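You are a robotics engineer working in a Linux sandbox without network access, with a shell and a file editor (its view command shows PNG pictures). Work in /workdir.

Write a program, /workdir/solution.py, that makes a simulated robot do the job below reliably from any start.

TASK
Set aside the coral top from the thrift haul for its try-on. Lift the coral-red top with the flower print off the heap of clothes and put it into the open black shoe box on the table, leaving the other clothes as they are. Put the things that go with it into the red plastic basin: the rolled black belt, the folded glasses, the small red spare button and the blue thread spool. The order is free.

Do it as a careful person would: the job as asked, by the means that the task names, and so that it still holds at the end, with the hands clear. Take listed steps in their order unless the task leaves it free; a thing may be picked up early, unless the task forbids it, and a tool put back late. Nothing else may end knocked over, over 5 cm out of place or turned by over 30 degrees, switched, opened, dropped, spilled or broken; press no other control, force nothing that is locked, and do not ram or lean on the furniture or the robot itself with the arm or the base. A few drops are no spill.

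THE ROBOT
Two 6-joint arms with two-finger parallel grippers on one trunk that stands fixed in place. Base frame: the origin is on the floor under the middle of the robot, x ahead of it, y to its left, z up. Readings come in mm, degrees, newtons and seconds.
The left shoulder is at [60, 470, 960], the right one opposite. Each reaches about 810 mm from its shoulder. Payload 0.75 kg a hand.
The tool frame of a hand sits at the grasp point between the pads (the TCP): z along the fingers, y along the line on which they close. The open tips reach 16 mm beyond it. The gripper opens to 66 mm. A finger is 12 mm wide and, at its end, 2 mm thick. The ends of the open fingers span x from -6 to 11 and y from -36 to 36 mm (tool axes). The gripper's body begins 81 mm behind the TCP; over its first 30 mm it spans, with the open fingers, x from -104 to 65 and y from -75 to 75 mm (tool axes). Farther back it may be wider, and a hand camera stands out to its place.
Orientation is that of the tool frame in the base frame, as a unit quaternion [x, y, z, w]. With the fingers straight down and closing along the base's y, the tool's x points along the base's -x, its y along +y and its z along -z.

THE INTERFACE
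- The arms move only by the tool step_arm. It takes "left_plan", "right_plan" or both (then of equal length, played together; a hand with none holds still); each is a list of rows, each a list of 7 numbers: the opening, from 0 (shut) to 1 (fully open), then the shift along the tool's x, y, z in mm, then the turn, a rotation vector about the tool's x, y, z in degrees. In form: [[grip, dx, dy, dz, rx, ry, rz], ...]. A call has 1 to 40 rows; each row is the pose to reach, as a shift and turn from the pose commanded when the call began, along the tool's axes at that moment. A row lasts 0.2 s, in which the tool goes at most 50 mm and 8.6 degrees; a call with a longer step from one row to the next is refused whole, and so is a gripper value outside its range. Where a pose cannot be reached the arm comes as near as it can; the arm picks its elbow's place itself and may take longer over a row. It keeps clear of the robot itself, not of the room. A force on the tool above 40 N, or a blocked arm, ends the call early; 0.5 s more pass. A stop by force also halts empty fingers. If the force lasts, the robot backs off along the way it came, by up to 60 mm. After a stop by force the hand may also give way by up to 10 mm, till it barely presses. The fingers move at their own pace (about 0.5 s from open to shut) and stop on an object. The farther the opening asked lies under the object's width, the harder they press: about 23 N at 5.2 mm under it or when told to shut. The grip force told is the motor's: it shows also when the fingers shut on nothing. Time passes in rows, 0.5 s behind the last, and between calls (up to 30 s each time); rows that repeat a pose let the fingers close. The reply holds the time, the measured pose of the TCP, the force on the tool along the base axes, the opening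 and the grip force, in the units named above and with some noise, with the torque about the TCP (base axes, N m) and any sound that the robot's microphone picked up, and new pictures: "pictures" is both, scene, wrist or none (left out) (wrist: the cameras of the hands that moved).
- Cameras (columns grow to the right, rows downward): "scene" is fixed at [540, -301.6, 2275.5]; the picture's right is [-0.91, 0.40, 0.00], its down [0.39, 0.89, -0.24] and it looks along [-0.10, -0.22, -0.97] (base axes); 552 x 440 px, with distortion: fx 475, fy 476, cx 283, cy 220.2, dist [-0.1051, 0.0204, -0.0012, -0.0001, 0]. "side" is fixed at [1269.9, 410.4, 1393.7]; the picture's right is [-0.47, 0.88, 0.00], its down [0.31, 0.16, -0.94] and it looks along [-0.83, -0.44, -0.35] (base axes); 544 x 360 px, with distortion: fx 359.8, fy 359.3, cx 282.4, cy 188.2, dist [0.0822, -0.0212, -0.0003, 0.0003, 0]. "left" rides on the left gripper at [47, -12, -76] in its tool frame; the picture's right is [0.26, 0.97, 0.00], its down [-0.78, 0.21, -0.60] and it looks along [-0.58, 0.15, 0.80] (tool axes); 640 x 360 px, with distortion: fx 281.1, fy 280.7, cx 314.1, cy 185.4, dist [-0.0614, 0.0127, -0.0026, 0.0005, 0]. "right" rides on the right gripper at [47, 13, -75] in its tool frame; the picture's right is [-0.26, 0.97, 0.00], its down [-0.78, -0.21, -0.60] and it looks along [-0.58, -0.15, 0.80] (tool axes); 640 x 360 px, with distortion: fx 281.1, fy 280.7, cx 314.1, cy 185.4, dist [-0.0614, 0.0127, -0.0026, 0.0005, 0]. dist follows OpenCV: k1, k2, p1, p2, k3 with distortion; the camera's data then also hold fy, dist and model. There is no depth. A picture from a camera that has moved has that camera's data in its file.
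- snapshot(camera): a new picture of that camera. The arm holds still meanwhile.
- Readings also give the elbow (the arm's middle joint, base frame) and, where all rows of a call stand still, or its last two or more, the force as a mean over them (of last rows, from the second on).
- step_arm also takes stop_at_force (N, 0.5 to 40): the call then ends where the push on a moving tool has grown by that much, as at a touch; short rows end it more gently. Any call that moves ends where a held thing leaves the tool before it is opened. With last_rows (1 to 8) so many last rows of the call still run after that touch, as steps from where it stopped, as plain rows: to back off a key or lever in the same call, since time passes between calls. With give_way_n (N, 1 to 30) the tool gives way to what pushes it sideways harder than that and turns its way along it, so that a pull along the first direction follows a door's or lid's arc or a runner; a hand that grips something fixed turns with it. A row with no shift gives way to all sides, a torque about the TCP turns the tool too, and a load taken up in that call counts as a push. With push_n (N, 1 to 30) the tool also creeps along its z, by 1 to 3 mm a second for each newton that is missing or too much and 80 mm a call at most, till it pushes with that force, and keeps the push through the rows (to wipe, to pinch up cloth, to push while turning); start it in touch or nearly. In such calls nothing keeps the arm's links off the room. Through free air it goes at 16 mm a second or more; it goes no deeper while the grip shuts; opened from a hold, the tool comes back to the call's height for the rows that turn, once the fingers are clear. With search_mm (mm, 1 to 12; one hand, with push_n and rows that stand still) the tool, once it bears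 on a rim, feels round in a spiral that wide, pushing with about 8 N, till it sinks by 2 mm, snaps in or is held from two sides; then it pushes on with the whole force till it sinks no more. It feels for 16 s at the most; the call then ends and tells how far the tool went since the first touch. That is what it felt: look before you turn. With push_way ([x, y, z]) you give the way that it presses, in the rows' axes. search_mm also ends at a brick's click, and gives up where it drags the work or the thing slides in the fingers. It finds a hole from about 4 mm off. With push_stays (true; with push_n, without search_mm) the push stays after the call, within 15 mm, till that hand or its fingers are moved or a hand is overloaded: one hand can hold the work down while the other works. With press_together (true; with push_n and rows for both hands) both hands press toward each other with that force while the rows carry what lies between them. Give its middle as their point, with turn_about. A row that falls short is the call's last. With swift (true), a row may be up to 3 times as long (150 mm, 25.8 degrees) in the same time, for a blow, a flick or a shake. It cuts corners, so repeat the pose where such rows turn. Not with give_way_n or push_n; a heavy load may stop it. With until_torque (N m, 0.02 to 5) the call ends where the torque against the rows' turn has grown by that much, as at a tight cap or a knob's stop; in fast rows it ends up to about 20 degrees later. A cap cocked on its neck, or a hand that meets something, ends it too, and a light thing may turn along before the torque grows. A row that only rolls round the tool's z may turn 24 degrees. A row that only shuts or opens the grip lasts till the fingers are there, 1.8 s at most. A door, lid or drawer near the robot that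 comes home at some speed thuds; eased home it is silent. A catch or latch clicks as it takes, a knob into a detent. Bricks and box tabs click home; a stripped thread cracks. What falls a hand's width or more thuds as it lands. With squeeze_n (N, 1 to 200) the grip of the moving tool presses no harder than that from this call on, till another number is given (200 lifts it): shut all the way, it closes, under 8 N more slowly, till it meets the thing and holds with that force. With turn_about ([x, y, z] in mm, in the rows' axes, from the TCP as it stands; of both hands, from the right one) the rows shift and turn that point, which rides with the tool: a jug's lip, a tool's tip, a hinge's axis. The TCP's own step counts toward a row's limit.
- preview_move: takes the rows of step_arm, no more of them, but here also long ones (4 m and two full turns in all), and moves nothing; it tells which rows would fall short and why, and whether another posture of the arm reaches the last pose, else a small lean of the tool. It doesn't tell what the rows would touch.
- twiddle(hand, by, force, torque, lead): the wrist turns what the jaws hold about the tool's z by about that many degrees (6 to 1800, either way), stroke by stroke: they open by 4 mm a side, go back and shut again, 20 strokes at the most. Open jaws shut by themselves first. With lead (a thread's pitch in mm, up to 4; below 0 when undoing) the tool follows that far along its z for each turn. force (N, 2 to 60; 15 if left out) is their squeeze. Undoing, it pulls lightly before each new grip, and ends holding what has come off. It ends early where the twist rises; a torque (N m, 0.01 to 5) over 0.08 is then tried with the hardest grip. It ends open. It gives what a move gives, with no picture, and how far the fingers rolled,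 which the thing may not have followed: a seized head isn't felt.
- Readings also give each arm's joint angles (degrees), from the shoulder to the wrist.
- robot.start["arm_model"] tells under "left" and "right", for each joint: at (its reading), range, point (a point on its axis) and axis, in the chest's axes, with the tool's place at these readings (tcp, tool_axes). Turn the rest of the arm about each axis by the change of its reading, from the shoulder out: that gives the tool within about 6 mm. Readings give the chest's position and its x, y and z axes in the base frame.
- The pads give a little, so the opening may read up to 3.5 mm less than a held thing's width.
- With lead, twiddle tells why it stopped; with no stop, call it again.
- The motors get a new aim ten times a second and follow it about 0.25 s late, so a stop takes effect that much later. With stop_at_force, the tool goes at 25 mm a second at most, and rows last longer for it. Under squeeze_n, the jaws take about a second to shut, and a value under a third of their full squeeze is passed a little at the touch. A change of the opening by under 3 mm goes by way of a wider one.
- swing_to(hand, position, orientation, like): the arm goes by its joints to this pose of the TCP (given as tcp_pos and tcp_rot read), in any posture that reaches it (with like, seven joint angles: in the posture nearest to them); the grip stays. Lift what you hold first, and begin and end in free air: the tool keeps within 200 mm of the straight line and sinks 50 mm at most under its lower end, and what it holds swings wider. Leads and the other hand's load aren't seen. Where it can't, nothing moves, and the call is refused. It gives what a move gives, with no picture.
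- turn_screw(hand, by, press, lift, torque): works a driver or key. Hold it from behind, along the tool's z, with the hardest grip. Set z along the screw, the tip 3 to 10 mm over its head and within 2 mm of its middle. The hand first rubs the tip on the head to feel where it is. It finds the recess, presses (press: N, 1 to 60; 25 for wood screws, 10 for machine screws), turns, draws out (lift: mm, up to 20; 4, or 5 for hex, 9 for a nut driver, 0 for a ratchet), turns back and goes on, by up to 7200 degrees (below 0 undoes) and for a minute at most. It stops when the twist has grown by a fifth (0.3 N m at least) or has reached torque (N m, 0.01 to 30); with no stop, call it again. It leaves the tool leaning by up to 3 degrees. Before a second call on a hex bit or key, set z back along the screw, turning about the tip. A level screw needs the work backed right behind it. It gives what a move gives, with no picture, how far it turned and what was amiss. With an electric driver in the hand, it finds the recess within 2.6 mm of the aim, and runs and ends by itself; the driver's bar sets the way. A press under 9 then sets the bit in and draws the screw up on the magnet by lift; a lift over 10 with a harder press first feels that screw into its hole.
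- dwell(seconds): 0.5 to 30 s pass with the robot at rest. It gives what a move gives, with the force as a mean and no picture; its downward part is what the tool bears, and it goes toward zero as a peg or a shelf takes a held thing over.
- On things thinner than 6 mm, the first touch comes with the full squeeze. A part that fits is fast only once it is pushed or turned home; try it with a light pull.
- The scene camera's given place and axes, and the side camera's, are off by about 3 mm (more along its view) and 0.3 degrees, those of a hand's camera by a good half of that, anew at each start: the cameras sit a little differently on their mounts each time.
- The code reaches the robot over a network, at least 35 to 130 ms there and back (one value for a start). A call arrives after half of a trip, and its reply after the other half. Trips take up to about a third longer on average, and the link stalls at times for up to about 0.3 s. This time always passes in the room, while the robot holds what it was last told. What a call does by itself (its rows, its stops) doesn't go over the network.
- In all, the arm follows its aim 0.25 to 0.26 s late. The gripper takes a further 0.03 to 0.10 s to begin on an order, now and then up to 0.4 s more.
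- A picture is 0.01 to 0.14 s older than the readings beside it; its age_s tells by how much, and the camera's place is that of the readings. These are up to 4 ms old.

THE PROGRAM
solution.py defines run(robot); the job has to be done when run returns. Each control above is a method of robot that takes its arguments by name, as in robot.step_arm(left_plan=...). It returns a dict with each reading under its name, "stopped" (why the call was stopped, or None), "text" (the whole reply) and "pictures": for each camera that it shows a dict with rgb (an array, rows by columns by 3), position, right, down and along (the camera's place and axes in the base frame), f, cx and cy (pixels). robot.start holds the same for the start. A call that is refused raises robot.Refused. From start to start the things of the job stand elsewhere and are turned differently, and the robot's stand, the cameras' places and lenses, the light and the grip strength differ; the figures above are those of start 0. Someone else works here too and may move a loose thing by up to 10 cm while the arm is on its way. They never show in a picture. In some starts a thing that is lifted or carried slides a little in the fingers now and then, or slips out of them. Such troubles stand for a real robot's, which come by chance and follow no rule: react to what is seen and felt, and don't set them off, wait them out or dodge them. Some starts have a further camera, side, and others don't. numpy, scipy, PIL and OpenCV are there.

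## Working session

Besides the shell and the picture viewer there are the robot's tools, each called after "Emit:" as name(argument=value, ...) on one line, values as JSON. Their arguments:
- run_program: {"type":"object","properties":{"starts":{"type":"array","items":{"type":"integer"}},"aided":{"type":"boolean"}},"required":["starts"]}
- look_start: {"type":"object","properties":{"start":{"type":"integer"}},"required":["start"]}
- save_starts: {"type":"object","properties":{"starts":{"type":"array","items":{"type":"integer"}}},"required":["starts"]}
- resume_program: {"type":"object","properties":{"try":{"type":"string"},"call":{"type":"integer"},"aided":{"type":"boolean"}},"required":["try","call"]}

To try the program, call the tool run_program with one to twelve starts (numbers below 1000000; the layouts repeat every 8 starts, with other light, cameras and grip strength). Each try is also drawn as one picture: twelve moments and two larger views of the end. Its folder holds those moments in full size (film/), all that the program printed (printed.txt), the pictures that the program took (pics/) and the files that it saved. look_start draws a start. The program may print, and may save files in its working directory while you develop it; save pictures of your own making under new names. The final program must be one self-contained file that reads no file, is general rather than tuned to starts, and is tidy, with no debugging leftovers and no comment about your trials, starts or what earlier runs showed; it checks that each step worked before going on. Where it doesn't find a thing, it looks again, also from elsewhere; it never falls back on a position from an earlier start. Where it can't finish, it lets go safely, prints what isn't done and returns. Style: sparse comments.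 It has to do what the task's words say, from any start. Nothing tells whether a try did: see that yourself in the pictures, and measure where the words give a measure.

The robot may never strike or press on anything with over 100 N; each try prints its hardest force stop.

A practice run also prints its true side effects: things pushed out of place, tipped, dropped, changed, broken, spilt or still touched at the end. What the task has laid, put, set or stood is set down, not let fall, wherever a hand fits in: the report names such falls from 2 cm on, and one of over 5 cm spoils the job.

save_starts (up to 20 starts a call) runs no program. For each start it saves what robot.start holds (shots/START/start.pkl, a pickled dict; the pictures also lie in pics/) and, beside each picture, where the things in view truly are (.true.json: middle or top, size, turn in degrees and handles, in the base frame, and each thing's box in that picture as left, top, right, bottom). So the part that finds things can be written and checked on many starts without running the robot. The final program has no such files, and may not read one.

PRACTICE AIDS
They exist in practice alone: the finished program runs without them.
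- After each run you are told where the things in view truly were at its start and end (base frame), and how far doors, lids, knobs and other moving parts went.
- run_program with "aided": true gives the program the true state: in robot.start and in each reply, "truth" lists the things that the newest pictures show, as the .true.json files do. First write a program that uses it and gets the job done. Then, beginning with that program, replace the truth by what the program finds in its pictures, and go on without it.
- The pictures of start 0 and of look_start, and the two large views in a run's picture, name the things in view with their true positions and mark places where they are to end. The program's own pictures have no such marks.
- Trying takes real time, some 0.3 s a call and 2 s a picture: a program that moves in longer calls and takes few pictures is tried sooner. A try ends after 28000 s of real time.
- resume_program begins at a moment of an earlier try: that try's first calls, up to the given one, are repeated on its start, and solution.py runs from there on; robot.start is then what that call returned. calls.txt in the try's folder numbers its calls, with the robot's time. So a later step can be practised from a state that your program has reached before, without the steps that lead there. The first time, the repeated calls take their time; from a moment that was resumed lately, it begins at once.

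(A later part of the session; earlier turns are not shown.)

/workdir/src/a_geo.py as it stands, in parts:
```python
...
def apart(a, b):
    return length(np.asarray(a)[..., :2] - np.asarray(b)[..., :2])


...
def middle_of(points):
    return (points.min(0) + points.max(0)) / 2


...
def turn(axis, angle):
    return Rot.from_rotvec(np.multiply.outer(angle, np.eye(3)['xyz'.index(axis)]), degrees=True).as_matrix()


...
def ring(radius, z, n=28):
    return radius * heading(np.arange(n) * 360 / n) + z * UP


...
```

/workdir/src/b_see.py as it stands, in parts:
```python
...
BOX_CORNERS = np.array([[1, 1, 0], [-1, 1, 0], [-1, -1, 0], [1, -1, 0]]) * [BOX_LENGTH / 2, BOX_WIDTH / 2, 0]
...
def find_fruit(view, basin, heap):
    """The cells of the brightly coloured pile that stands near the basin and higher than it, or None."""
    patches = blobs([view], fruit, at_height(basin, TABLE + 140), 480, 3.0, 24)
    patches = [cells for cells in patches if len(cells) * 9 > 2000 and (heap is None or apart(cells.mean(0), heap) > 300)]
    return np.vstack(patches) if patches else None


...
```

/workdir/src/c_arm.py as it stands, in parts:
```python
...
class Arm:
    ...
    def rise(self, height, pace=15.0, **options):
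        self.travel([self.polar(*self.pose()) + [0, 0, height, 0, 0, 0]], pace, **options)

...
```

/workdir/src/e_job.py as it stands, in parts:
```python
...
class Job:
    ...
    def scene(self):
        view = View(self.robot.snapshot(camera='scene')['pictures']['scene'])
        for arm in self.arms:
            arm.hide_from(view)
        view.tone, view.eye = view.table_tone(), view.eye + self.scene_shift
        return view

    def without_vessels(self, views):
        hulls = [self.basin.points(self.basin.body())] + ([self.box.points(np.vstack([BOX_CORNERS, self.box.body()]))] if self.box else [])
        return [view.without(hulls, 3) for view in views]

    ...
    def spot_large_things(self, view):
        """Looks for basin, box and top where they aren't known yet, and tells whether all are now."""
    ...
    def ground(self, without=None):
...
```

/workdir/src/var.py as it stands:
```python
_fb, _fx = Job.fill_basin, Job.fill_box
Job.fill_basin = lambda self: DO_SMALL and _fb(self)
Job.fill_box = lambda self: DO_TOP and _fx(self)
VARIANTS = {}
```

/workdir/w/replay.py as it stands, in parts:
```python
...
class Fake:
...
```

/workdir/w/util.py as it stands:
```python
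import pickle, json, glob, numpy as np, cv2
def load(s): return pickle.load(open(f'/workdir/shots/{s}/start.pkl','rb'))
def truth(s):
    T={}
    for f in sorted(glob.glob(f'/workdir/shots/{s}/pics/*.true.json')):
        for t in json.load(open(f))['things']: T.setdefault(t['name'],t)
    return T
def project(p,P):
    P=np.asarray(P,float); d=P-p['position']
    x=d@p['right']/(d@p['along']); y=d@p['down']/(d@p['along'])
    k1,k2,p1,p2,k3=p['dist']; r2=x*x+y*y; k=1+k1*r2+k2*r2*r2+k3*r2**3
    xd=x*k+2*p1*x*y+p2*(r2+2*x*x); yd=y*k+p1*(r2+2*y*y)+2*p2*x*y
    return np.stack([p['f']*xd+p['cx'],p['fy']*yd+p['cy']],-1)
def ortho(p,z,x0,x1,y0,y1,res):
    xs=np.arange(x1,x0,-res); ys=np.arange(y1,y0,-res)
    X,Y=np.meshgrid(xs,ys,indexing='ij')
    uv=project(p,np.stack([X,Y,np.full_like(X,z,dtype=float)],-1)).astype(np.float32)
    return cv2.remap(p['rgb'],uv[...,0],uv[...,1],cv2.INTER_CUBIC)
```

```bash
cd /workdir && cat src/a_geo.py src/b_see.py
```

```text
"""Puts the belt, button, spool and glasses into the basin, then the coral top into the shoe box."""
from contextlib import suppress
from copy import copy
from dataclasses import dataclass, replace
from itertools import combinations, product

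import cv2
import numpy as np
from scipy.optimize import least_squares
from scipy.spatial.transform import Rotation as Rot

TABLE = 760.0
UP = np.array([0.0, 0.0, 1.0])
FULL_GAP, TIP = 66.0, 16.0
BASIN_RIM, BASIN_FLOOR, BASIN_RIM_Z, BASIN_FLOOR_Z = 91.5, 70.0, TABLE + 76, TABLE + 5
BOX_LENGTH, BOX_WIDTH, BOX_RIM_Z, BOX_FLOOR_Z = 311.0, 191.0, TABLE + 120, TABLE + 9
BELT_OUTER, BELT_HOLE, BELT_HEIGHT = 40.5, 15.0, 38.0
TOP_BITE, TOP_DEPTH, TOP_HANG = 14.0, 30.0, 310.0


class Trouble(Exception):
    pass


# ---------------------------------------------------------------- geometry

def heading(angle):
    a = np.radians(angle)
    return np.stack([np.cos(a), np.sin(a), 0 * a], -1)


def bearing(v):
    return np.degrees(np.arctan2(v[..., 1], v[..., 0]))


def wrap(angle):
    return (angle + 180) % 360 - 180


def length(v):
    return np.linalg.norm(v, axis=-1)


def apart(a, b):
    return length(np.asarray(a)[..., :2] - np.asarray(b)[..., :2])


def at_height(p, z):
    return np.array([p[0], p[1], z], float)


def middle_of(points):
    return (points.min(0) + points.max(0)) / 2


def along_outline(outline, step):
    """Evenly spaced points round a closed outline."""
    loop = np.vstack([outline, outline[:1]])
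    run = np.r_[0, np.cumsum(length(np.diff(loop, axis=0)))]
    return np.stack([np.interp(np.arange(0, run[-1], step), run, column) for column in loop.T], -1)


def turn(axis, angle):
    return Rot.from_rotvec(np.multiply.outer(angle, np.eye(3)['xyz'.index(axis)]), degrees=True).as_matrix()


def hand_frame(yaw, lean=0.0, side=0.0):
    """Fingers down, closing across yaw, leaning toward yaw and to its left."""
    return turn('z', yaw) @ turn('y', -lean) @ turn('x', side) @ np.diag([-1.0, 1.0, -1.0])


def ring(radius, z, n=28):
    return radius * heading(np.arange(n) * 360 / n) + z * UP


def drum(radius, low, high):
    return np.vstack([ring(radius, low), ring(radius, high)])


def finger_points(gap, sign, steps):
    tip = np.array([[-3.5, 0, TIP], [8.5, 0, TIP], [-3.5, 2.5, TIP], [8.5, 2.5, TIP]])
    knee = np.array([[-19, 0, -43], [23.6, 3, -43], [-19, 29, -43], [23.6, 29, -43]])
    root = np.array([[-22, 0, -74], [24, 3, -74], [-22, 30, -74], [24, 30, -74]])
    points = np.vstack([*np.linspace(tip, knee, steps), *np.linspace(knee, root, steps // 2 + 1)[1:]])
    return (points + [0, gap / 2, 0]) * [1, sign, 1]


def slab(x0, x1, y0, y1, z):
    return np.array([[x, y, z] for x in np.linspace(x0, x1, int((x1 - x0) / 16) + 2) for y in np.linspace(y0, y1, int((y1 - y0) / 16) + 2)])


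HAND_BODY = np.vstack([slab(-25, 25, -75, 75, -81), slab(-112, -40, -25, 25, -90), slab(-112, -112, -25, 25, -140),
                       slab(25, 65, -35, 35, -72), slab(65, 65, -35, 35, -120), ring(45, -200, 12)])


def hand_points(gap):
    """Points on the outside of the hand, in tool axes."""
    return np.vstack([finger_points(gap, 1, 9), finger_points(gap, -1, 9), HAND_BODY])


def carried(p, R, points):
    return p[..., None, :] + points @ np.swapaxes(R, -1, -2)


# ---------------------------------------------------------------- seeing

class View:
    """A picture, the place of its camera and the pixels that the robot leaves free."""

    def __init__(self, pic):
        self.rgb = pic['rgb'].astype(np.float32)
        self.eye = np.array(pic['position'], float)
        self.axes = np.array([pic['right'], pic['down'], pic['along']], float)
        self.lens = np.array([[pic['f'], 0, pic['cx']], [0, pic.get('fy', pic['f']), pic['cy']], [0, 0, 1]])
        self.dist = np.array(pic.get('dist', np.zeros(5)), float)
        self.free = np.ones(self.rgb.shape[:2], np.uint8)
        self.tone = None

    def pixels(self, points):
        d = (points - self.eye) @ self.axes.T
        x, y = (d[..., i] / np.maximum(d[..., 2], 1e-3) for i in (0, 1))
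        r2 = x * x + y * y
        k1, k2, p1, p2, k3 = self.dist
        k = 1 + r2 * (k1 + r2 * (k2 + r2 * k3))
        u = self.lens[0, 0] * (x * k + 2 * p1 * x * y + p2 * (r2 + 2 * x * x)) + self.lens[0, 2]
        v = self.lens[1, 1] * (y * k + 2 * p2 * x * y + p1 * (r2 + 2 * y * y)) + self.lens[1, 2]
        return np.where((r2 < 4)[..., None], np.stack([u, v], -1), np.nan)

    def hide(self, points, margin):
        uv = self.pixels(points)
        uv = uv[~np.isnan(uv[:, 0])]
        if len(uv) > 2:
            hull = cv2.convexHull(uv.round().astype(np.int32))
            cv2.fillConvexPoly(self.free, hull, 0)
            cv2.polylines(self.free, [hull], True, 0, 2 * margin + 1)

    def without(self, hulls, margin):
        view = copy(self)
        view.free = self.free.copy()
        for points in hulls:
            view.hide(points, margin)
        return view

    def table_tone(self):
        colours = self.rgb[self.free > 0][::5]
        return np.median(colours[colours.min(1) >= np.median(colours.min(1))], 0)

    def plan(self, centre, n, step):
        """The picture laid on the level plane through centre: log colour against the table's, and where it is seen."""
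        offsets = np.arange(-n, n + 1) * step
        points = centre + np.stack([*np.meshgrid(offsets, offsets), np.zeros((2 * n + 1,) * 2)], -1)
        uv = np.nan_to_num(self.pixels(points), nan=-9).astype(np.float32)
        rgb = cv2.remap(self.rgb, uv, None, cv2.INTER_LINEAR, borderMode=cv2.BORDER_REPLICATE)
        seen = cv2.remap(self.free, uv, None, cv2.INTER_NEAREST) * (apart(points, self.eye) < 3 * (self.eye[2] - centre[2]))
        return np.log((rgb + 4) / (self.tone + 4)).astype(np.float32), seen.astype(np.float32)


def disc(radius):
    size = 2 * max(1, round(radius)) + 1
    return cv2.getStructuringElement(cv2.MORPH_ELLIPSE, (size, size))


def ramp(value, low, high):
    return np.clip((value - low) / (high - low), 0, 1)


def redness(c):
    return c[..., 0] - c[..., 1] - np.maximum(c[..., 1] - c[..., 2], 0)


def red(c, step):
    return ramp(redness(c), 0.25, 0.65)


def coral(c, step):
    return ramp(redness(c), 0.45, 0.85) * ramp(c[..., 0], -1.0, -0.6)


def blue(c, step):
    return ramp(c[..., 2] - c[..., 0], 0.6, 1.2) * ramp(c[..., 2], -1.0, -0.6)


def black(c, step):
    return ramp(-c[..., 0], 0.6, 1.1) * ramp(c[..., 2] - c[..., 0], -0.45, -0.1)


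def cardboard(c, step):
    return ramp(c[..., 1] - c[..., 2], 0.08, 0.25) * ramp(c[..., 1] - c[..., 2], 1.1, 0.8) * ramp(redness(c), 0.3, 0.1)


def fruit(c, step):
    return cv2.morphologyEx(ramp(c.max(-1) - c.min(-1), 0.6, 1.0) * ramp(c.max(-1), -0.9, -0.6), cv2.MORPH_OPEN, disc(9 / step))


def wire(c, step):
    shade = np.ascontiguousarray(c[..., 2])
    return ramp(cv2.morphologyEx(shade, cv2.MORPH_BLACKHAT, disc(5 / step)), 0.15, 0.6) * ramp(c[..., 0] - c[..., 2], 0.05, 0.3)


def edge(c, step):
    return ramp(cv2.morphologyEx(c.mean(-1), cv2.MORPH_GRADIENT, disc(3 / step)), 0.1, 0.5)


@dataclass
class Shape:
    """How a thing looks in one way of lying: convex parts with or without its colour, or wires."""
    pose: str
    colour: object
    level: float
    reach: float
    parts: tuple = ()
    wires: tuple = ()
    period: float = 0
    band: float = 6
    rim: tuple = ()
    hull: tuple = ()

    def kernel(self, eye, place, yaw, step):
        n = int(self.reach / step)
        centre, spin = at_height(place, TABLE), turn('z', yaw)

        def cast(points):
            p = centre + points @ spin.T
            flat = eye + (p - eye) * ((eye[2] - TABLE - self.level) / (eye[2] - p[:, 2]))[:, None]
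            return np.round(16 * ((flat - centre)[:, :2] / step + n)).astype(np.int32)

        body = np.zeros((2 * n + 1,) * 2, np.uint8)
        for points, value in sorted(self.parts, key=lambda part: -length(centre + spin @ part[0].mean(0) - eye)):
            cv2.fillConvexPoly(body, cv2.convexHull(cast(points)), value, shift=4)
        for points in self.wires:
            cv2.polylines(body, [cast(points)], False, 1, max(1, round(3 / step)), shift=4)
        inside = (body - cv2.erode(body, disc(self.band / step))).astype(np.float32)
        outside = (cv2.dilate(body, disc(self.band / step)) - body).astype(np.float32)
        least = 60 / step ** 2
        return cv2.GaussianBlur(inside / max(inside.sum(), least) - outside / max(outside.sum(), least), (0, 0), 0.7)


@dataclass
class Thing:
    shape: Shape
    place: np.ndarray
    yaw: float = 0.0
    score: float = 0.0
    seen: float = 0.0
    tail: tuple = ()

    def points(self, local):
        return self.place + np.asarray(local, float) @ turn('z', self.yaw).T

    def body(self):
        """Points on the thing, in its own axes."""
        lines = [np.linspace(a, b, int(length(b - a) / 6) + 2)[1:] for w in self.shape.wires + self.tail for a, b in zip(w, w[1:])]
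        return np.vstack([points for points, _ in self.shape.parts] + [line - 2 * UP for line in lines] + list(self.shape.hull))


def on_its_side(points, middle, radius):
    return (points - middle * UP) @ turn('y', 90.0).T + radius * UP


def glasses_wires():
    a = np.linspace(0, 2 * np.pi, 25)
    u, b = (np.sign(f) * np.abs(f) ** 0.7 for f in (np.cos(a), np.sin(a)))
    rims = [np.c_[side + 25.2 * u, -15.5 + 6 * b, 20.4 + 17.7 * b] for side in (-32.8, 32.8)]
    rest = ([[-8, -13, 29], [8, -13, 29]],
            [[-57, -12, 30], [-64.6, -8.4, 31], [-62, -1.9, 29], [25.6, 11.2, 24], [50, 9, 10]],
            [[57, -12, 30], [65.7, -8, 31], [64.4, 5.6, 25], [-34.6, 18.2, 19], [-52.6, 14, 6]])
    return rims + [np.array(w, float) for w in rest]


def glasses_shape(pose, roll):
    wires = [w @ turn('x', roll).T for w in glasses_wires()]
    every = np.vstack(wires)
    middle = (every.min(0) + every.max(0)) / 2
    wires = tuple(w - at_height(middle, every[:, 2].min() - 2) for w in wires)
    corners = tuple(np.array([x, y, 0]) * np.ptp(every, axis=0) / 2 for x in (-1, 1) for y in (-1, 1))
    return Shape(pose, wire, 22, 105, wires=wires, period=360, band=4, hull=corners)


SPOOL_PARTS = ((drum(14, 0, 4), 0), (drum(12.5, 4, 39), 1), (drum(14, 39, 43), 0))
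BOX_CORNERS = np.array([[1, 1, 0], [-1, 1, 0], [-1, -1, 0], [1, -1, 0]]) * [BOX_LENGTH / 2, BOX_WIDTH / 2, 0]
BUCKLE = np.array([[39.8, -13.5, 2], [73, 0, 2], [73, 0, 36], [39.8, -13.5, 36]])
SHAPES = {
    'basin': [Shape('flat', red, 70, 170, ((np.vstack([ring(BASIN_RIM, 76, 48), ring(BASIN_FLOOR + 2, 0, 48)]), 1),), band=8)],
    'box': [Shape('flat', cardboard, 120, 210, ((BOX_CORNERS + 120 * UP, 1),), period=180, band=8,
                  rim=(Shape('flat', edge, 120, 210, wires=(BOX_CORNERS[[0, 1, 2, 3, 0]] + 120 * UP,), band=18),))],
    'button': [Shape('flat', red, 3, 30, ((drum(11, 0, 4), 1),))],
    'spool': [Shape('flat', blue, 22, 55, SPOOL_PARTS),
              Shape('rolling', blue, 14, 55, tuple((on_its_side(p, 21.5, 14), v) for p, v in SPOOL_PARTS), period=180)],
    'belt': [Shape('flat', black, 25, 95, ((drum(BELT_OUTER, 0, BELT_HEIGHT), 1),), band=8),
             Shape('rolling', black, 40, 110, ((on_its_side(drum(BELT_OUTER, 0, BELT_HEIGHT), 19, BELT_OUTER), 1),), period=180, band=8)],
    'glasses': [glasses_shape('flat', 0), glasses_shape('turned', 180), glasses_shape('face', 108), glasses_shape('back', -75)],
    'buckle': [Shape(pose, wire, 20, 110, wires=(BUCKLE * [1, s, 1],), period=360, band=4) for pose, s in (('flat', 1), ('turned', -1))],
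}


def summit(row, i):
    if not 0 < i < len(row) - 1:
        return i
    return i + 0.5 * (row[i - 1] - row[i + 1]) / min(row[i - 1] - 2 * row[i] + row[i + 1], -1e-9)


def slide(views, shape, near, span, yaws, step):
    """Slides a shape over the views; the score is its colour inside its outline less that outside."""
    m, n = int(span / step), int(shape.reach / step)
    layers = []
    for view in views:
        colours, seen = view.plan(at_height(near, TABLE + shape.level), m + n, step)
        for look in (shape, *shape.rim) if seen.any() else ():
            layers.append((view.eye, ((look.colour(colours, step) - (0 if look.wires else 0.5)) * seen).astype(np.float32), seen, look))
    best, top = Thing(shape, at_height(near, TABLE)), -np.inf
    for yaw in yaws if layers else ():
        kernels = [look.kernel(eye, near, yaw, step) for eye, _, _, look in layers]
        fit = sum(cv2.matchTemplate(layer[1], k, cv2.TM_CCORR) for layer, k in zip(layers, kernels))
        row, col = np.unravel_index(fit.argmax(), fit.shape)
        if fit[row, col] > top:
            top = fit[row, col]
            seen = sum((layer[2][row:row + len(k), col:col + len(k)] * abs(k)).sum() / abs(k).sum().clip(1e-6) for layer, k in zip(layers, kernels))
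            shift = step * np.array([summit(fit[row], col) - m, summit(fit[:, col], row) - m, 0])
            best = Thing(shape, at_height(near, TABLE) + shift, yaw, top / max(seen, 0.5), seen)
    return best


def locate(views, name, near, span, step=1.0):
    """The best fit of a thing within span of a place; its usual way of lying wins a close call."""
    fits = []
    for shape in SHAPES[name]:
        fit = slide(views, shape, near, span, np.arange(0, shape.period or 1, 7.5), 2 * step)
        if span > 30:
            fit = slide(views, shape, fit.place, 16 * step, fit.yaw + np.arange(-10, 11, 5) if shape.period else [0], 2 * step)
        fit = slide(views, shape, fit.place, 5 * step, fit.yaw + np.arange(-6, 7, 1.5) if shape.period else [0], step)
        fits.append(fit)
        if fit.score > GOOD[name][1]:
            break
    return max(fits, key=lambda fit: fit.score + 0.05 * (fit.shape.pose == 'flat'))


# Scores from which a fit counts, and from which no other way of lying need be tried; area of the colour in mm^2.
GOOD = {'basin': (0.3, 0), 'box': (0.2, 0), 'button': (0.35, 0), 'spool': (0.22, 0.6), 'belt': (0.45, 0.7),
        'glasses': (0.25, 0.5), 'buckle': (0.1, 1)}
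AREA = {'basin': (9000, 45000), 'box': (15000, 110000), 'button': (100, 900), 'spool': (60, 2200), 'belt': (2200, 11000), 'glasses': (700, 9000)}


def blobs(views, colour, centre, span, step, join):
    """Patches on the level plane through centre that have a colour in all views of them, each as the places of its cells."""
    n = int(span / step)
    least = np.min([np.where(seen > 0, colour(colours, step), 2) for colours, seen in (view.plan(centre, n, step) for view in views)], 0)
    mask = cv2.morphologyEx(((least > 0.5) & (least < 2)).astype(np.uint8), cv2.MORPH_CLOSE, disc(join / step))
    count, labels, stats, _ = cv2.connectedComponentsWithStats(mask)
    found = []
    for i in range(1, count):
        x, y, w, h, area = stats[i]
        if area * step ** 2 >= 50:
            rows, cols = np.nonzero(labels[y:y + h, x:x + w] == i)
            found.append(centre + step * np.c_[cols + x - n, rows + y - n, 0 * rows])
    return found


def search(views, name, centre, span, allowed=lambda place: True, step=1.0):
    """The best fit of a thing among all patches of its colour and size, or None."""
    shape, tried, fits = SHAPES[name][0], [], []
    for view in views:
        for cells in blobs([view], shape.colour, at_height(centre, TABLE + shape.level), span, 2 * step, 8 if shape.wires else 3):
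            place = cells.mean(0)
            if AREA[name][0] < len(cells) * 4 * step ** 2 < AREA[name][1] and allowed(place) and all(apart(place, p) > 0.25 * shape.reach for p in tried):
                tried.append(place)
                fits.append(locate(views, name, place, 0.6 * shape.reach, step))
    fits = [fit for fit in fits if fit.score > GOOD[name][0] and allowed(fit.place)]
    return max(fits, key=lambda fit: fit.score * min(fit.seen, 2) ** 0.5, default=None)



def find_top(views, centre, span, step=3.0, least=6000):
    """The outline of the largest coral patch on the level plane through centre, anticlockwise, or None."""
    cells = max(blobs(views, coral, centre, span, step, 24), key=len, default=[])
    if len(cells) * step ** 2 > least:
        return cells[cv2.convexHull(cells[:, :2].astype(np.float32), returnPoints=False)[:, 0]]


def print_height(views, place, span):
    """The height at which the views agree best on the print round a place, and how well."""
    heights, scores = np.arange(TABLE + 10, TABLE + 170, 4.0), []
    for z in heights:
        plans = [view.plan(at_height(place, z), int(span / 2), 2.0) for view in views]
        plans = [(c[..., 1] - cv2.GaussianBlur(c[..., 1], (0, 0), 5), seen > 0) for c, seen in plans]
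        pairs = [(a[a_seen & b_seen], b[a_seen & b_seen]) for (a, a_seen), (b, b_seen) in combinations(plans, 2)]
        a, b = np.hstack(pairs)
        scores.append(a @ b / (length(a) * length(b) + 10))
    return heights[np.argmax(scores)], max(scores)


def find_fruit(view, basin, heap):
    """The cells of the brightly coloured pile that stands near the basin and higher than it, or None."""
    patches = blobs([view], fruit, at_height(basin, TABLE + 140), 480, 3.0, 24)
    patches = [cells for cells in patches if len(cells) * 9 > 2000 and (heap is None or apart(cells.mean(0), heap) > 300)]
    return np.vstack(patches) if patches else None


def with_buckle(views, belt):
    if belt.shape.pose != 'flat':
        return belt
    fits = [slide(views, shape, belt.place, 3, np.arange(0, 360, 3), 1.0) for shape in SHAPES['buckle']]
    best = max(fits, key=lambda fit: fit.score * fit.seen * (1.3 if fit.shape.pose == 'flat' else 1))
    return replace(belt, yaw=best.yaw, tail=best.shape.wires)
```

```bash
cd /workdir && cat src/c_arm.py src/d_plan.py
```

```text
# ---------------------------------------------------------------- the arm

def divided(poses, distance, angle):
    """The steps from the first pose through the others, none longer than distance or angle."""
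    steps = []
    for (p0, R0), (p1, R1) in zip(poses, poses[1:]):
        spin = Rot.from_matrix(R0.T @ R1).as_rotvec(degrees=True)
        n = int(max(length(p1 - p0) / distance, length(spin) / angle)) + 1
        steps += [(p0 + (p1 - p0) * k / n, R0 @ Rot.from_rotvec(spin * k / n, degrees=True).as_matrix()) for k in range(1, n + 1)]
    return steps


class Arm:
    """One arm. Its methods take true poses; the readings are corrected by what calibrate() found."""

    def __init__(self, robot, side):
        self.robot, self.side, self.reply = robot, side, robot.start
        model = robot.start['arm_model'][side]
        joints = np.array([*np.array(model['point'])[[1, 3, 5]], model['tcp']], float)
        self.shoulder = joints[0] + robot.start['chest position']
        self.upper, self.fore, self.hand = length(np.diff(joints, axis=0))
        self.span = self.upper + self.fore + self.hand + TIP
        self.error = np.zeros(6)
        self.datum = self.joints(*self.from_polar([0, 480, TABLE + 60, 0, 0, 0]))
        self.aim = self.reading()
        self.aim_known = True
        self.opening = FULL_GAP
        self.tone = None

    def reading(self, reply=None):
        reply = reply or self.reply
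        return np.array(reply[self.side + '_tcp_pos'], float), Rot.from_quat(reply[self.side + '_tcp_rot']).as_matrix()

    @property
    def gap(self):
        return self.reply[self.side + '_finger_gap']

    @property
    def upward_force(self):
        return self.reply[self.side + '_wrist_force'][2]

    def joints(self, p, R):
        """The six joint angles for poses; shoulder, elbow and wrist bend downward."""
        d = p - self.hand * R[..., 2] - self.shoulder
        far = length(d)
        elbow = np.arccos(np.clip((far ** 2 - self.upper ** 2 - self.fore ** 2) / (2 * self.upper * self.fore), -1, 1))
        dip = -np.arcsin(d[..., 2] / far) - np.arctan2(self.fore * np.sin(elbow), self.upper + self.fore * np.cos(elbow))
        W = turn('y', -np.degrees(dip + elbow)) @ turn('z', -bearing(d)) @ R @ turn('y', -90.0)
        wrist = np.arctan2(W[..., 1, 0], -W[..., 2, 0]), np.arccos(np.clip(W[..., 0, 0], -1, 1)), np.arctan2(W[..., 0, 1], W[..., 0, 2])
        return np.degrees(np.stack([np.arctan2(d[..., 1], d[..., 0]), dip, elbow, *wrist], -1))

    def frame(self, q):
        upper = turn('z', q[..., 0]) @ turn('y', q[..., 1])
        fore = upper @ turn('y', q[..., 2])
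        R = fore @ turn('x', q[..., 3]) @ turn('y', q[..., 4]) @ turn('x', q[..., 5]) @ turn('y', 90.0)
        return self.shoulder + self.upper * upper[..., 0] + self.fore * fore[..., 0] + self.hand * R[..., 2], R

    def base_shift(self, error):
        return self.frame(self.datum)[0] - self.frame(self.datum + np.r_[0, error[:5]])[0] + error[5] * UP

    def as_true(self, p, R, error=None):
        error = self.error if error is None else error
        p, R = self.frame(self.joints(p, R) + np.r_[0, error[:5]])
        return p + self.base_shift(error), R

    def joints_for(self, p, R):
        """What the joints read when the hand truly is at a pose."""
        return self.joints(p - self.base_shift(self.error), R) - np.r_[0, self.error[:5]]

    def pose(self):
        return self.as_true(*self.reading())

    def slack(self, p, R):
        """How many degrees poses lie inside the arm's limits."""
        q = self.joints_for(p, R)[..., 1:]
        return np.minimum(q - [-105, 20, -80, 16, -160], [-11, 143, 80, 120, 160] - q).min(-1)

    def view(self, reply=None, load=None):
        reply = reply or self.reply
        view, (p, R) = View(reply['pictures'][self.side]), self.reading(reply)
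        gap = reply[self.side + '_finger_gap']
        roots = np.mgrid[-30:25:12j, gap / 2:gap / 2 + 50:12j, -74:-45:4j].reshape(3, -1).T
        for sign in (1, -1):
            view.hide(p + finger_points(gap, sign, 40) @ R.T, 7)
            view.hide(p + roots * [1, sign, 1] @ R.T, 7)
        if load is not None:
            view.hide(p + load @ R.T, 12)
        true_p, true_R = self.as_true(p, R)
        view.eye, view.axes, view.tone = true_p + (view.eye - p) @ R @ true_R.T, view.axes @ R @ true_R.T, self.tone
        return view

    def look(self, load=None):
        self.reply = {**self.reply, 'pictures': self.robot.snapshot(camera=self.side)['pictures']}
        return self.view(load=load)

    def hide_from(self, view):
        p, R = self.reading()
        joints = self.shoulder, np.array(self.reply[self.side + '_elbow']), p - self.hand * R[:, 2]
        ball = np.vstack([ring(55, 0, 8), 55 * UP, -55 * UP])
        for a, b in zip(joints, joints[1:]):
            view.hide(np.vstack([a + ball, b + ball]), 2)
        view.hide(p + hand_points(FULL_GAP) @ R.T, 3)

    def play(self, aims, **options):
        """Leads the commanded pose through aims."""
        steps = divided([self.aim, *aims], 49, 8.5)
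        for first in range(0, len(steps), 40):
            chunk, (p0, R0) = steps[first:first + 40], self.aim
            rows = [[float(x) for x in (self.opening / FULL_GAP, *R0.T @ (p - p0), *Rot.from_matrix(R0.T @ R).as_rotvec(degrees=True))] for p, R in chunk]
            self.reply = self.robot.step_arm(**{self.side + '_plan': rows}, **options)
            self.aim = chunk[-1]
            self.aim_known &= 'out of reach' not in self.reply['text']
            if self.reply['stopped']:
                self.aim, self.aim_known = self.reading(), 'now the measured one' in self.reply['text']
                raise Trouble(self.reply['stopped'])

    def lead(self, poses, pace=15.0, **options):
        """Takes the hand through poses. The command runs ahead of each joint by what friction will hold it back."""
        last = self.joints(*self.reading())
        lag, aims = wrap(last - self.joints(*self.aim)), []
        for p, R in divided([self.pose(), *poses], pace, 7.5):
            q, reach = self.joints_for(p, R), apart(p - 0.7 * self.hand * R[:, 2], self.shoulder)
            step = wrap(q - last)
            rising, falling = np.array([[-0.1, reach / 400 - 1.3, -0.5, 0, 0, -0.2], [0.1, reach / 150 - 0.9, 0.3, 0.4, 0.45, 0.2]])
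            gain = np.where(step > 0, rising, falling) - lag
            reverses = (lag - (rising + falling) / 2) * step > 0
            change = np.where(reverses, gain * 0.85 * (abs(step) > 0.15), gain * np.minimum(abs(step) / 15, 1))
            lag = lag + change
            aims += [self.frame(last - lag)] * int(abs(change).max() > 0.8) + [self.frame(q - lag)]
            last = q
        self.play(aims + aims[-1:] * (3 if 'pictures' in options else 1), **options)

    def grip(self, opening, **options):
        """Sets the fingers; a jolt that stops them on the way is followed by a second try."""
        self.opening = float(np.clip(opening, 1.3, FULL_GAP))
        try:
            self.play([self.aim], **options)
        except Trouble:
            self.play([self.aim], **options)

    def polar(self, p, R):
        """A pose as bearing, radius and height about the shoulder, then tilt and spin as seen along that bearing."""
        d = p - self.shoulder
        local = turn('z', -bearing(d)) @ R
        axis = np.cross(-UP, local[:, 2])
        tilt = axis / max(length(axis), 1e-9) * np.degrees(np.arccos(np.clip(-local[2, 2], -1, 1)))
        flat = Rot.from_rotvec(-tilt, degrees=True).apply(-local[:, 0])
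        return np.array([bearing(d), np.hypot(d[0], d[1]), p[2], tilt[0], tilt[1], bearing(flat)])

    def from_polar(self, q):
        R = turn('z', q[0]) @ Rot.from_rotvec([q[3], q[4], 0], degrees=True).as_matrix() @ hand_frame(q[5])
        return at_height(self.shoulder + q[1] * heading(q[0]), q[2]), R

    def within_reach(self, q):
        """The pose for polar coordinates, drawn in toward the shoulder if the arm is too short for it."""
        p, R = self.from_polar(q)
        while self.joints_for(p, R)[2] < 16 and apart(p, self.shoulder) > 200:
            p = p - heading(q[0])
        return p, R

    def leaning(self, q):
        """Polar coordinates with the hand leaned outward as far as the arm needs to get there."""
        options = q - np.outer(np.arange(0, 61, 3), np.eye(6)[4])
        return max(options, key=lambda option: min(self.slack(*self.from_polar(option)), 14))

    def leg(self, a, b, pace=42.0):
        d = abs(b - a)
        n = int(np.ceil(1.05 * max(np.hypot(np.radians(d[0]) * max(a[1], b[1]), np.hypot(d[1], d[2])) / pace, (d[0] + length(d[3:])) / 7.5)))
        return [self.within_reach(q) for q in np.linspace(a, b, n + 1)[1:]]

    def travel(self, stations, pace=42.0, **options):
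        """Goes round the shoulder through polar stations, with a short halt at each."""
        poses = []
        for a, b in zip([self.polar(*self.pose()), *stations], stations):
            leg = self.leg(np.array(a, float), np.array(b, float), pace)
            poses += leg + leg[-1:]
        self.lead(poses[:-1] or [self.pose()], pace, **options)

    def rise(self, height, pace=15.0, **options):
        self.travel([self.polar(*self.pose()) + [0, 0, height, 0, 0, 0]], pace, **options)

    def regain_aim(self):
        """Rises into free air, where a swing sets the commanded pose anew."""
        self.rise(np.clip(TABLE + 200 - self.pose()[0][2], 5, 130))
        p, R = self.within_reach(self.polar(*self.reading()) + [0, -8, 15, 0, 0, 0])
        self.reply = self.robot.swing_to(hand=self.side, position=p.tolist(), orientation=Rot.from_matrix(R).as_quat().tolist(),
                                         like=list(self.reply[self.side + '_joint angles']))
        self.aim, self.aim_known = (p, R), True

    def calibrate(self, replies):
        """Finds the joints' offsets and the table's height at which the table's grain agrees between pictures."""
        self.tone = np.median([self.view(reply).table_tone() for reply in replies], 0)
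        p, R = (np.array(part) for part in zip(*map(self.reading, replies)))
        raw = [View(reply['pictures'][self.side]) for reply in replies]
        mounts, sights = np.einsum('nj,njk->nk', [v.eye for v in raw] - p, R), [v.axes for v in raw] @ R
        centre = at_height((p - 80 * R[..., 0]).mean(0), TABLE)

        def misfit(error, first, second, rays, others):
            true_p, true_R = self.as_true(p, R, error)
            eyes, axes = true_p + np.einsum('njk,nk->nj', true_R, mounts), sights @ np.swapaxes(true_R, 1, 2)
            d = np.einsum('nj,njk->nk', rays, axes[first])
            q = np.einsum('njk,nk->nj', axes[second], eyes[first] + d * (TABLE - eyes[first, 2:]) / d[:, 2:] - eyes[second])
            return np.r_[raw[0].lens[0, 0] * (q[:, :2] / q[:, 2:] - others[:, :2] / others[:, 2:]).ravel(), np.tile(error * PRIOR, 100)]

        for span in (20, 10, 4):
            views = [self.view(reply) for reply in replies]
            grains = [grain(view, centre) for view in views]
            ties = [(i, j, views[i].axes @ (centre + here - views[i].eye), views[j].axes @ (centre + there - views[j].eye))
                    for i, j in np.ndindex(len(views), len(views)) if i != j for here, there in tie_points(grains[i], grains[j], span)]
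            if len(ties) < 20:
                return 0
            ties = [np.array(column) for column in zip(*ties)]
            self.error = least_squares(misfit, self.error, loss='soft_l1', f_scale=span / 12, args=ties).x
        return int((abs(misfit(self.error, *ties)[:2 * len(ties[0])]) < 0.6).sum()) // 2


PRIOR = np.array([0.6, 0.6, 0.02, 0.02, 0.02, 0.04])
GRAIN_STEP, GRAIN_CELLS = 1.5, 260


def grain(view, centre):
    """The fine pattern of the bare table, and where it is seen."""
    colours, seen = view.plan(centre, GRAIN_CELLS, GRAIN_STEP)
    smooth = cv2.GaussianBlur(colours, (0, 0), 1)
    bare = (smooth.max(-1) - smooth.min(-1) < 0.25) & (smooth.mean(-1) > -0.6) & (smooth.mean(-1) < 0.3)
    bare = cv2.erode(bare * seen, disc(3))
    shade = smooth.mean(-1)
    return (shade - cv2.GaussianBlur(shade * bare, (0, 0), 5) / (cv2.GaussianBlur(bare, (0, 0), 5) + 1e-4)) * bare, bare


def tie_points(first, second, span, half=16):
    (a, a_seen), (b, b_seen) = first, second
    cells = range(half + span, len(a) - half - span, 22)
    for i in cells:
        for j in cells:
            patch = np.s_[i - half:i + half, j - half:j + half]
            if a_seen[i, j] and b_seen[i, j] and a_seen[patch].mean() > 0.85 and b_seen[patch].mean() > 0.7:
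                fit = cv2.matchTemplate(b[i - half - span:i + half + span, j - half - span:j + half + span], a[patch], cv2.TM_CCOEFF_NORMED)
                row, col = np.unravel_index(fit.argmax(), fit.shape)
                if fit[row, col] > 0.6 and 0 < row < 2 * span and 0 < col < 2 * span:
                    here = np.array([j - GRAIN_CELLS, i - GRAIN_CELLS, 0])
                    yield GRAIN_STEP * here, GRAIN_STEP * (here + [summit(fit[row], col) - span, summit(fit[:, col], row) - span, 0])


# ---------------------------------------------------------------- planning

BLOCKED = 1000


class Ground:
    """A map of how high things stand on the table."""
    STEP, CELLS = 2.0, 480

    def __init__(self, centre):
        self.origin = centre[:2] - self.STEP * self.CELLS
        self.maps = {0: np.full((2 * self.CELLS,) * 2, TABLE, np.float32)}

    def mask(self, points):
        cells = np.round(16 * (points[:, :2] - self.origin) / self.STEP).astype(np.int32)
        return cv2.fillConvexPoly(np.zeros(self.maps[0].shape, np.uint8), cv2.convexHull(cells), 1, shift=4) > 0

    def add(self, points, hole=None):
        mask = self.mask(points) if hole is None else self.mask(points) & ~self.mask(hole)
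        self.maps[0][mask] = np.maximum(self.maps[0][mask], points[:, 2].max())

    def add_thing(self, name, thing):
        for line in thing.tail:
            self.add(thing.points(line + 2 * UP))
        hole = thing.points(ring(BELT_HOLE + 1, 0)) if name == 'belt' and thing.shape.pose == 'flat' else None
        self.add(thing.points(replace(thing, tail=()).body()), hole)

    def add_box(self, box):
        outer, inner = (box.points(BOX_CORNERS + margin * np.sign(BOX_CORNERS) + (BOX_RIM_Z - TABLE + 2) * UP) for margin in (6, -9))
        self.add(outer, inner)

    def add_basin(self, place):
        x, y = (self.origin[i] + self.STEP * np.arange(2 * self.CELLS) - place[i] for i in (0, 1))
        r = np.hypot(x, y[:, None])
        inside = r < BASIN_RIM + 2
        self.maps[0][inside] = np.interp(r[inside], [BASIN_FLOOR, BASIN_RIM - 2], [BASIN_FLOOR_Z, BASIN_RIM_Z])

    def rise(self, points, margin):
        """How far each set of points must go up to clear everything by margin sideways."""
        if margin not in self.maps:
            self.maps[margin] = cv2.dilate(self.maps[0], disc(margin / self.STEP))
        cells = np.clip(np.round((points[..., :2] - self.origin) / self.STEP), 0, 2 * self.CELLS - 1).astype(int)
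        return (self.maps[margin][cells[..., 1], cells[..., 0]] - points[..., 2]).max(-1)


@dataclass
class Grips:
    """Poses of the hand in a thing's own axes, what speaks against each, and whether it will bear lifting."""
    p: np.ndarray
    R: np.ndarray
    cost: np.ndarray
    firm: np.ndarray
    width: float
    opening: float
    parting: float

    def __getitem__(self, i):
        return replace(self, p=self.p[i], R=self.R[i], cost=self.cost[i], firm=self.firm[i])

    def on(self, place, yaw):
        spin = turn('z', yaw)
        return place + (spin @ self.p[..., None])[..., 0], spin @ self.R


def grips_for(name, thing):
    """The ways to take a thing; with its width, and the openings for taking it and for letting go."""
    pose, around, sides = thing.shape.pose, np.arange(0, 360, 15), [0]
    if name == 'button':
        spots, gaps, sides = [([0, 0, 0], yaw) for yaw in np.arange(0, 360, 10)], (21, 33, 29), [0, -4, 4]
    elif name == 'spool' and pose == 'flat':
        spots, gaps = [([0, 0, 33], yaw) for yaw in around], (25, 48, 35)
    elif name == 'spool':
        spots, gaps, sides = [([0, 0, 14], yaw) for yaw in (0, 180)], (25, 48, 35), [0, -12, 12, -24, 24]
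    elif name == 'belt' and pose == 'flat':
        spots, gaps = [(29 * heading(a) + 29 * UP, a + flip) for a in around[3:-2] for flip in (90, -90)], (33, 52, 44)
    elif name == 'belt':
        spots, gaps, sides = [([0, 0, 70], yaw) for yaw in (90, -90)], (38, 62, 50), [0, -10, 10]
    else:
        spots, gaps = [([0, y, 19], yaw) for y in (0, -8, 8) for yaw in (0, 180)], (42, 66, 62)
        sides = [0, -6, 6, -12, 12, -18, 18, -25, 25]
    rows = [(*point, yaw, lean, side) for point, yaw in spots for lean in range(-25, 51, 5) for side in sides]
    *point, yaw, lean, side = np.array(rows, float).T
    R = hand_frame(yaw, lean, side)
    pad = np.tile([2.5, 0, TIP - 10], (len(R), 1))
    if name == 'button':
        pad[:, 0], pad[:, 2] = 2.5 + np.clip(0.3 * lean, -4.5, 4.5), TIP
    cost = 0.15 * abs(lean) + 0.3 * abs(side) if name != 'button' else 0.3 * abs(lean) + 1.5 * abs(side)
    # Glasses roll out of fingers that slant against the lean of the lenses.
    firm = (name != 'glasses') | ((point[1] == 0) & (R[:, 1, 2] < 0.15) & (R[:, 1, 2] > (-0.35 if pose == 'flat' else -0.15)))
    grips = Grips(np.transpose(point) - np.einsum('njk,nk->nj', R, pad), R, cost + 40 * ~firm, firm, *gaps)
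    lowest = carried(grips.p, R, hand_points(grips.opening))[..., 2].min(-1)
    grips.p[:, 2] += -lowest if name == 'button' else np.maximum(5 - lowest, 0)
    return grips


def strain(arm, p, R, climb):
    """What speaks against poses that are entered from climb above: infinite where the arm can't take them."""
    slack = np.minimum(arm.slack(p, R), arm.slack(p + climb * UP, R))
    return np.where(slack > 0, 0.4 * np.maximum(12 - slack, 0), np.inf)


def pick_costs(arm, ground, thing, grips):
    p, R = grips.on(thing.place, thing.yaw)
    hand = carried(p, R, hand_points(grips.opening))
    touches = sum(weight * (ground.rise(hand, margin) > 0.5) for margin, weight in ((2, BLOCKED), (6, 12), (10, 6), (18, 3)))
    return grips.cost + strain(arm, p, R, 70) + touches + 1.5 * (1 + (R[..., 0] * heading(bearing(p - arm.shoulder))).sum(-1))


def spots_in_basin(name, thing, basin, contents, outward):
    """Places and turns for a thing in the basin. The belt goes to one side, the glasses onto it, the rest beside it."""
    turns, belt = np.arange(0, 360, 10), contents.get('belt')
    if name == 'belt' and thing.shape.pose == 'flat':
        rows = [(*-22 * heading(outward + a)[:2], outward + a + 55 * s, 0.1 * abs(abs(wrap(a)) - 90)) for a in turns for s in (1, -1)]
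    elif name == 'glasses' and belt and belt.shape.pose == 'flat':
        rows = [(*share * (belt.place - basin)[:2], yaw, 3 * (1 - share)) for share in (0.7, 0.45, 0.2) for yaw in turns]
    else:
        rows = [(x, y, yaw, 0.05 * abs(np.hypot(x, y) - 40)) for x in range(-48, 49, 4) for y in range(-48, 49, 4) for yaw in turns if np.hypot(x, y) < 50]
    rows = np.array(rows, float)
    return at_height(basin, BASIN_FLOOR_Z) + rows[:, :3] * [1, 1, 0], rows[:, 2], rows[:, 3]


def best_release(arm, ground, thing, grips, spots):
    """The grip and the spot that go best together: their cost, the grip's index, and the thing as it is let go."""
    places, yaws, costs = spots
    rests = np.maximum(ground.rise(carried(places, turn('z', yaws), thing.body()), 2), 0)
    costs = costs + sum(0.1 * np.maximum(ground.rise(carried(places, turn('z', yaws), thing.body()), margin) - rests, 0) for margin in (6, 10))
    order = np.argsort(rests + costs)
    keep = np.concatenate([order[yaws[order] == yaw][:12] for yaw in np.unique(yaws)])
    g, s = (a.ravel() for a in np.meshgrid(np.arange(len(grips.p)), keep))
    p, R = grips[g].on(places[s], yaws[s])
    total = grips.cost[g] + costs[s] + strain(arm, p, R, 75)
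    few = np.argsort(total + rests[s])[:2500]
    g, s, p, R, total = g[few], s[few], p[few], R[few], total[few]
    hand = carried(p, R, hand_points(grips.parting))
    rise = np.maximum(rests[s], ground.rise(hand, 2))
    total = total + rise + np.maximum(rise - rests[s] - 14, 0) + sum(0.15 * np.maximum(ground.rise(hand, margin) - rise, 0) for margin in (6, 10, 14))
    i = total.argmin()
    return total[i], g[i], replace(thing, place=places[s[i]] + rise[i] * UP, yaw=yaws[s[i]])



def grip_on_top(arm, ground, outline, box, tried):
    """A pose that straddles the top's edge, one finger beside it and one on it; and the way in from that edge.

    An edge that runs along the box is preferred, since the top will hang flat beneath it."""
    edge = along_outline(outline, 10)
    chords = np.roll(edge, -4, 0) - np.roll(edge, 4, 0)
    along = chords / length(chords)[:, None]
    inward = np.cross(UP, along)
    cost = (2 * (80 - length(chords)) + 0.2 * abs(((edge - middle_of(outline)) * along).sum(-1))
            + 50 * abs(inward @ heading(box.yaw)) + sum(10 * (apart(edge, place) < 25) for place in tried))
    i, flip, lean, side = np.array(list(product(range(len(edge)), (0, 180), range(0, 50, 5), (0, -12, 12, -24, 24)))).T
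    p, R = edge[i] + TOP_BITE * inward[i], hand_frame(bearing(along[i]) + flip, lean, side)
    p[:, 2] = max(p[0, 2] - TOP_DEPTH, TABLE + 24)
    cost = cost[i] + 0.3 * lean + abs(side) + strain(arm, p, R, 65) + 5 * (1 + (R[..., 0] * heading(bearing(p - arm.shoulder))).sum(-1))
    for k in np.argsort(cost)[:np.isfinite(cost).sum()]:
        if ground.rise(carried(p[k], R[k], np.vstack([hand_points(gap) for gap in (FULL_GAP, 40, 15)])), 2) <= 0:
            return p[k], R[k], inward[i[k]]
    raise Trouble('the hand has no way to it')
```

```bash
cd /workdir && cat > w/t_large2.py <<'EOF'
import sys,time; sys.path.insert(0,'/workdir/w')
from replay import *
from util import load,truth
for s in range(40):
    st=load(s); T=truth(s); f=Fake(st); f.Refused=KeyError; f.snapshot=lambda camera: st
    job=Job(f); sc=job.scene(); ok=job.spot_large_things(sc)
    heap=middle_of(job.top); fr=find_fruit(job.without_vessels([sc])[0],job.basin.place,heap)
    job.fruit=fr; job.heap=heap; job.arm=min(job.arms,key=lambda a:apart(a.shoulder,job.basin.place))
    H=lambda g,r: g.rise((job.basin.place+ring(r,0,90))[None],2)[0]
    a=H(job.ground(),75)
    box=job.box; job.box=None; b=H(job.ground(),75); job.box=box
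    job.fruit=None; c=H(job.ground(),75); d=H(job.ground(),60)
    # true clearance between basin centre and box outer wall
    B=T['shoe box']; loc=(np.array(T['red plastic basin']['centre'])-np.array(B['centre']))@turn('z',B['yaw'])
    gap=np.hypot(*np.maximum(abs(loc[:2])-np.array(B['size'][:2])/2,0))
    loc2=(job.basin.place-box.place)@turn('z',box.yaw); gap2=np.hypot(*np.maximum(abs(loc2[:2])-BOX_CORNERS[0,:2],0))
    if a>80 or s<3: print(s,s%8,f'all {a:.0f} nobox {b:.0f} nofruit {c:.0f} r60 {d:.0f} truegap {gap:.0f} estgap {gap2:.0f}',B['size'], f'fruit {apart(fr.mean(0),job.basin.place):.0f} min {apart(fr,job.basin.place).min():.0f}')
EOF
python3 w/t_large2.py; cat w/replay.py
```

```text
0 0 all 34 nobox 34 nofruit 34 r60 5 truegap 91 estgap 88 [311.0, 191.0, 116.0] fruit 255 min 138
1 1 all 34 nobox 34 nofruit 34 r60 5 truegap 91 estgap 85 [311.0, 191.0, 116.0] fruit 250 min 155
2 2 all 122 nobox 34 nofruit 122 r60 5 truegap 91 estgap 84 [311.0, 191.0, 116.0] fruit 256 min 140
9 1 all 122 nobox 34 nofruit 122 r60 5 truegap 91 estgap 83 [311.0, 191.0, 116.0] fruit 253 min 145
12 4 all 122 nobox 34 nofruit 122 r60 5 truegap 91 estgap 84 [311.0, 191.0, 116.0] fruit 258 min 161
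14 6 all 122 nobox 34 nofruit 122 r60 5 truegap 91 estgap 84 [311.0, 191.0, 116.0] fruit 255 min 137
16 0 all 122 nobox 34 nofruit 122 r60 5 truegap 91 estgap 82 [311.0, 191.0, 116.0] fruit 256 min 133
18 2 all 122 nobox 34 nofruit 122 r60 5 truegap 91 estgap 84 [311.0, 191.0, 116.0] fruit 254 min 134
21 5 all 122 nobox 34 nofruit 122 r60 5 truegap 91 estgap 82 [311.0, 191.0, 116.0] fruit 255 min 134
24 0 all 122 nobox 34 nofruit 122 r60 5 truegap 91 estgap 83 [311.0, 191.0, 116.0] fruit 255 min 137
28 4 all 122 nobox 34 nofruit 122 r60 5 truegap 91 estgap 84 [311.0, 191.0, 116.0] fruit 261 min 156
30 6 all 122 nobox 34 nofruit 122 r60 5 truegap 91 estgap 83 [311.0, 191.0, 116.0] fruit 258 min 154
33 1 all 122 nobox 34 nofruit 122 r60 5 truegap 91 estgap 77 [311.0, 191.0, 116.0] fruit 260 min 163
34 2 all 122 nobox 34 nofruit 122 r60 5 truegap 91 estgap 84 [311.0, 191.0, 116.0] fruit 245 min 160
35 3 all 122 nobox 34 nofruit 122 r60 5 truegap 91 estgap 81 [311.0, 191.0, 116.0] fruit 253 min 130
37 5 all 122 nobox 34 nofruit 122 r60 5 truegap 91 estgap 84 [311.0, 191.0, 116.0] fruit 258 min 144
38 6 all 122 nobox 34 nofruit 122 r60 5 truegap 91 estgap 85 [311.0, 191.0, 116.0] fruit 254 min 134
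"""Helpers: rebuild arm and views from a run's log."""
import pickle,sys,numpy as np,importlib.util
src=''.join(open(f'/workdir/src/{f}').read() for f in ('a_geo.py','b_see.py','c_arm.py','d_plan.py','e_job.py'))
def dbg(*a): pass
def peek(*a): pass
exec(src)
np.set_printoptions(suppress=True,precision=1,linewidth=200)
class Fake:
    def __init__(s,start): s.start=start
def load_run(name):
    log=pickle.load(open(f'/workdir/runs/{name}/log.pkl','rb')); cal=pickle.load(open(f'/workdir/runs/{name}/cal.pkl','rb'))
    side=[k for k in cal if cal[k][1] is not None][0]
    arm=Arm(Fake(log[0][2]),side); arm.error,arm.tone=cal[side]
    return log,arm
def true_of(reply,word):
    return next((t for t in reply.get('truth',[]) if word in t['name']),None)
def wrist_calls(log,arm):
    return [i for i,(n,k,r) in enumerate(log) if n=='step_arm' and k.get('pictures') in('wrist','both')]
```

```bash
cd /workdir && cp -r src src_v4 && ./build.sh a_geo.py b_see.py c_arm.py d_plan.py e_job.py dbg.py var.py
```

```text
built
```

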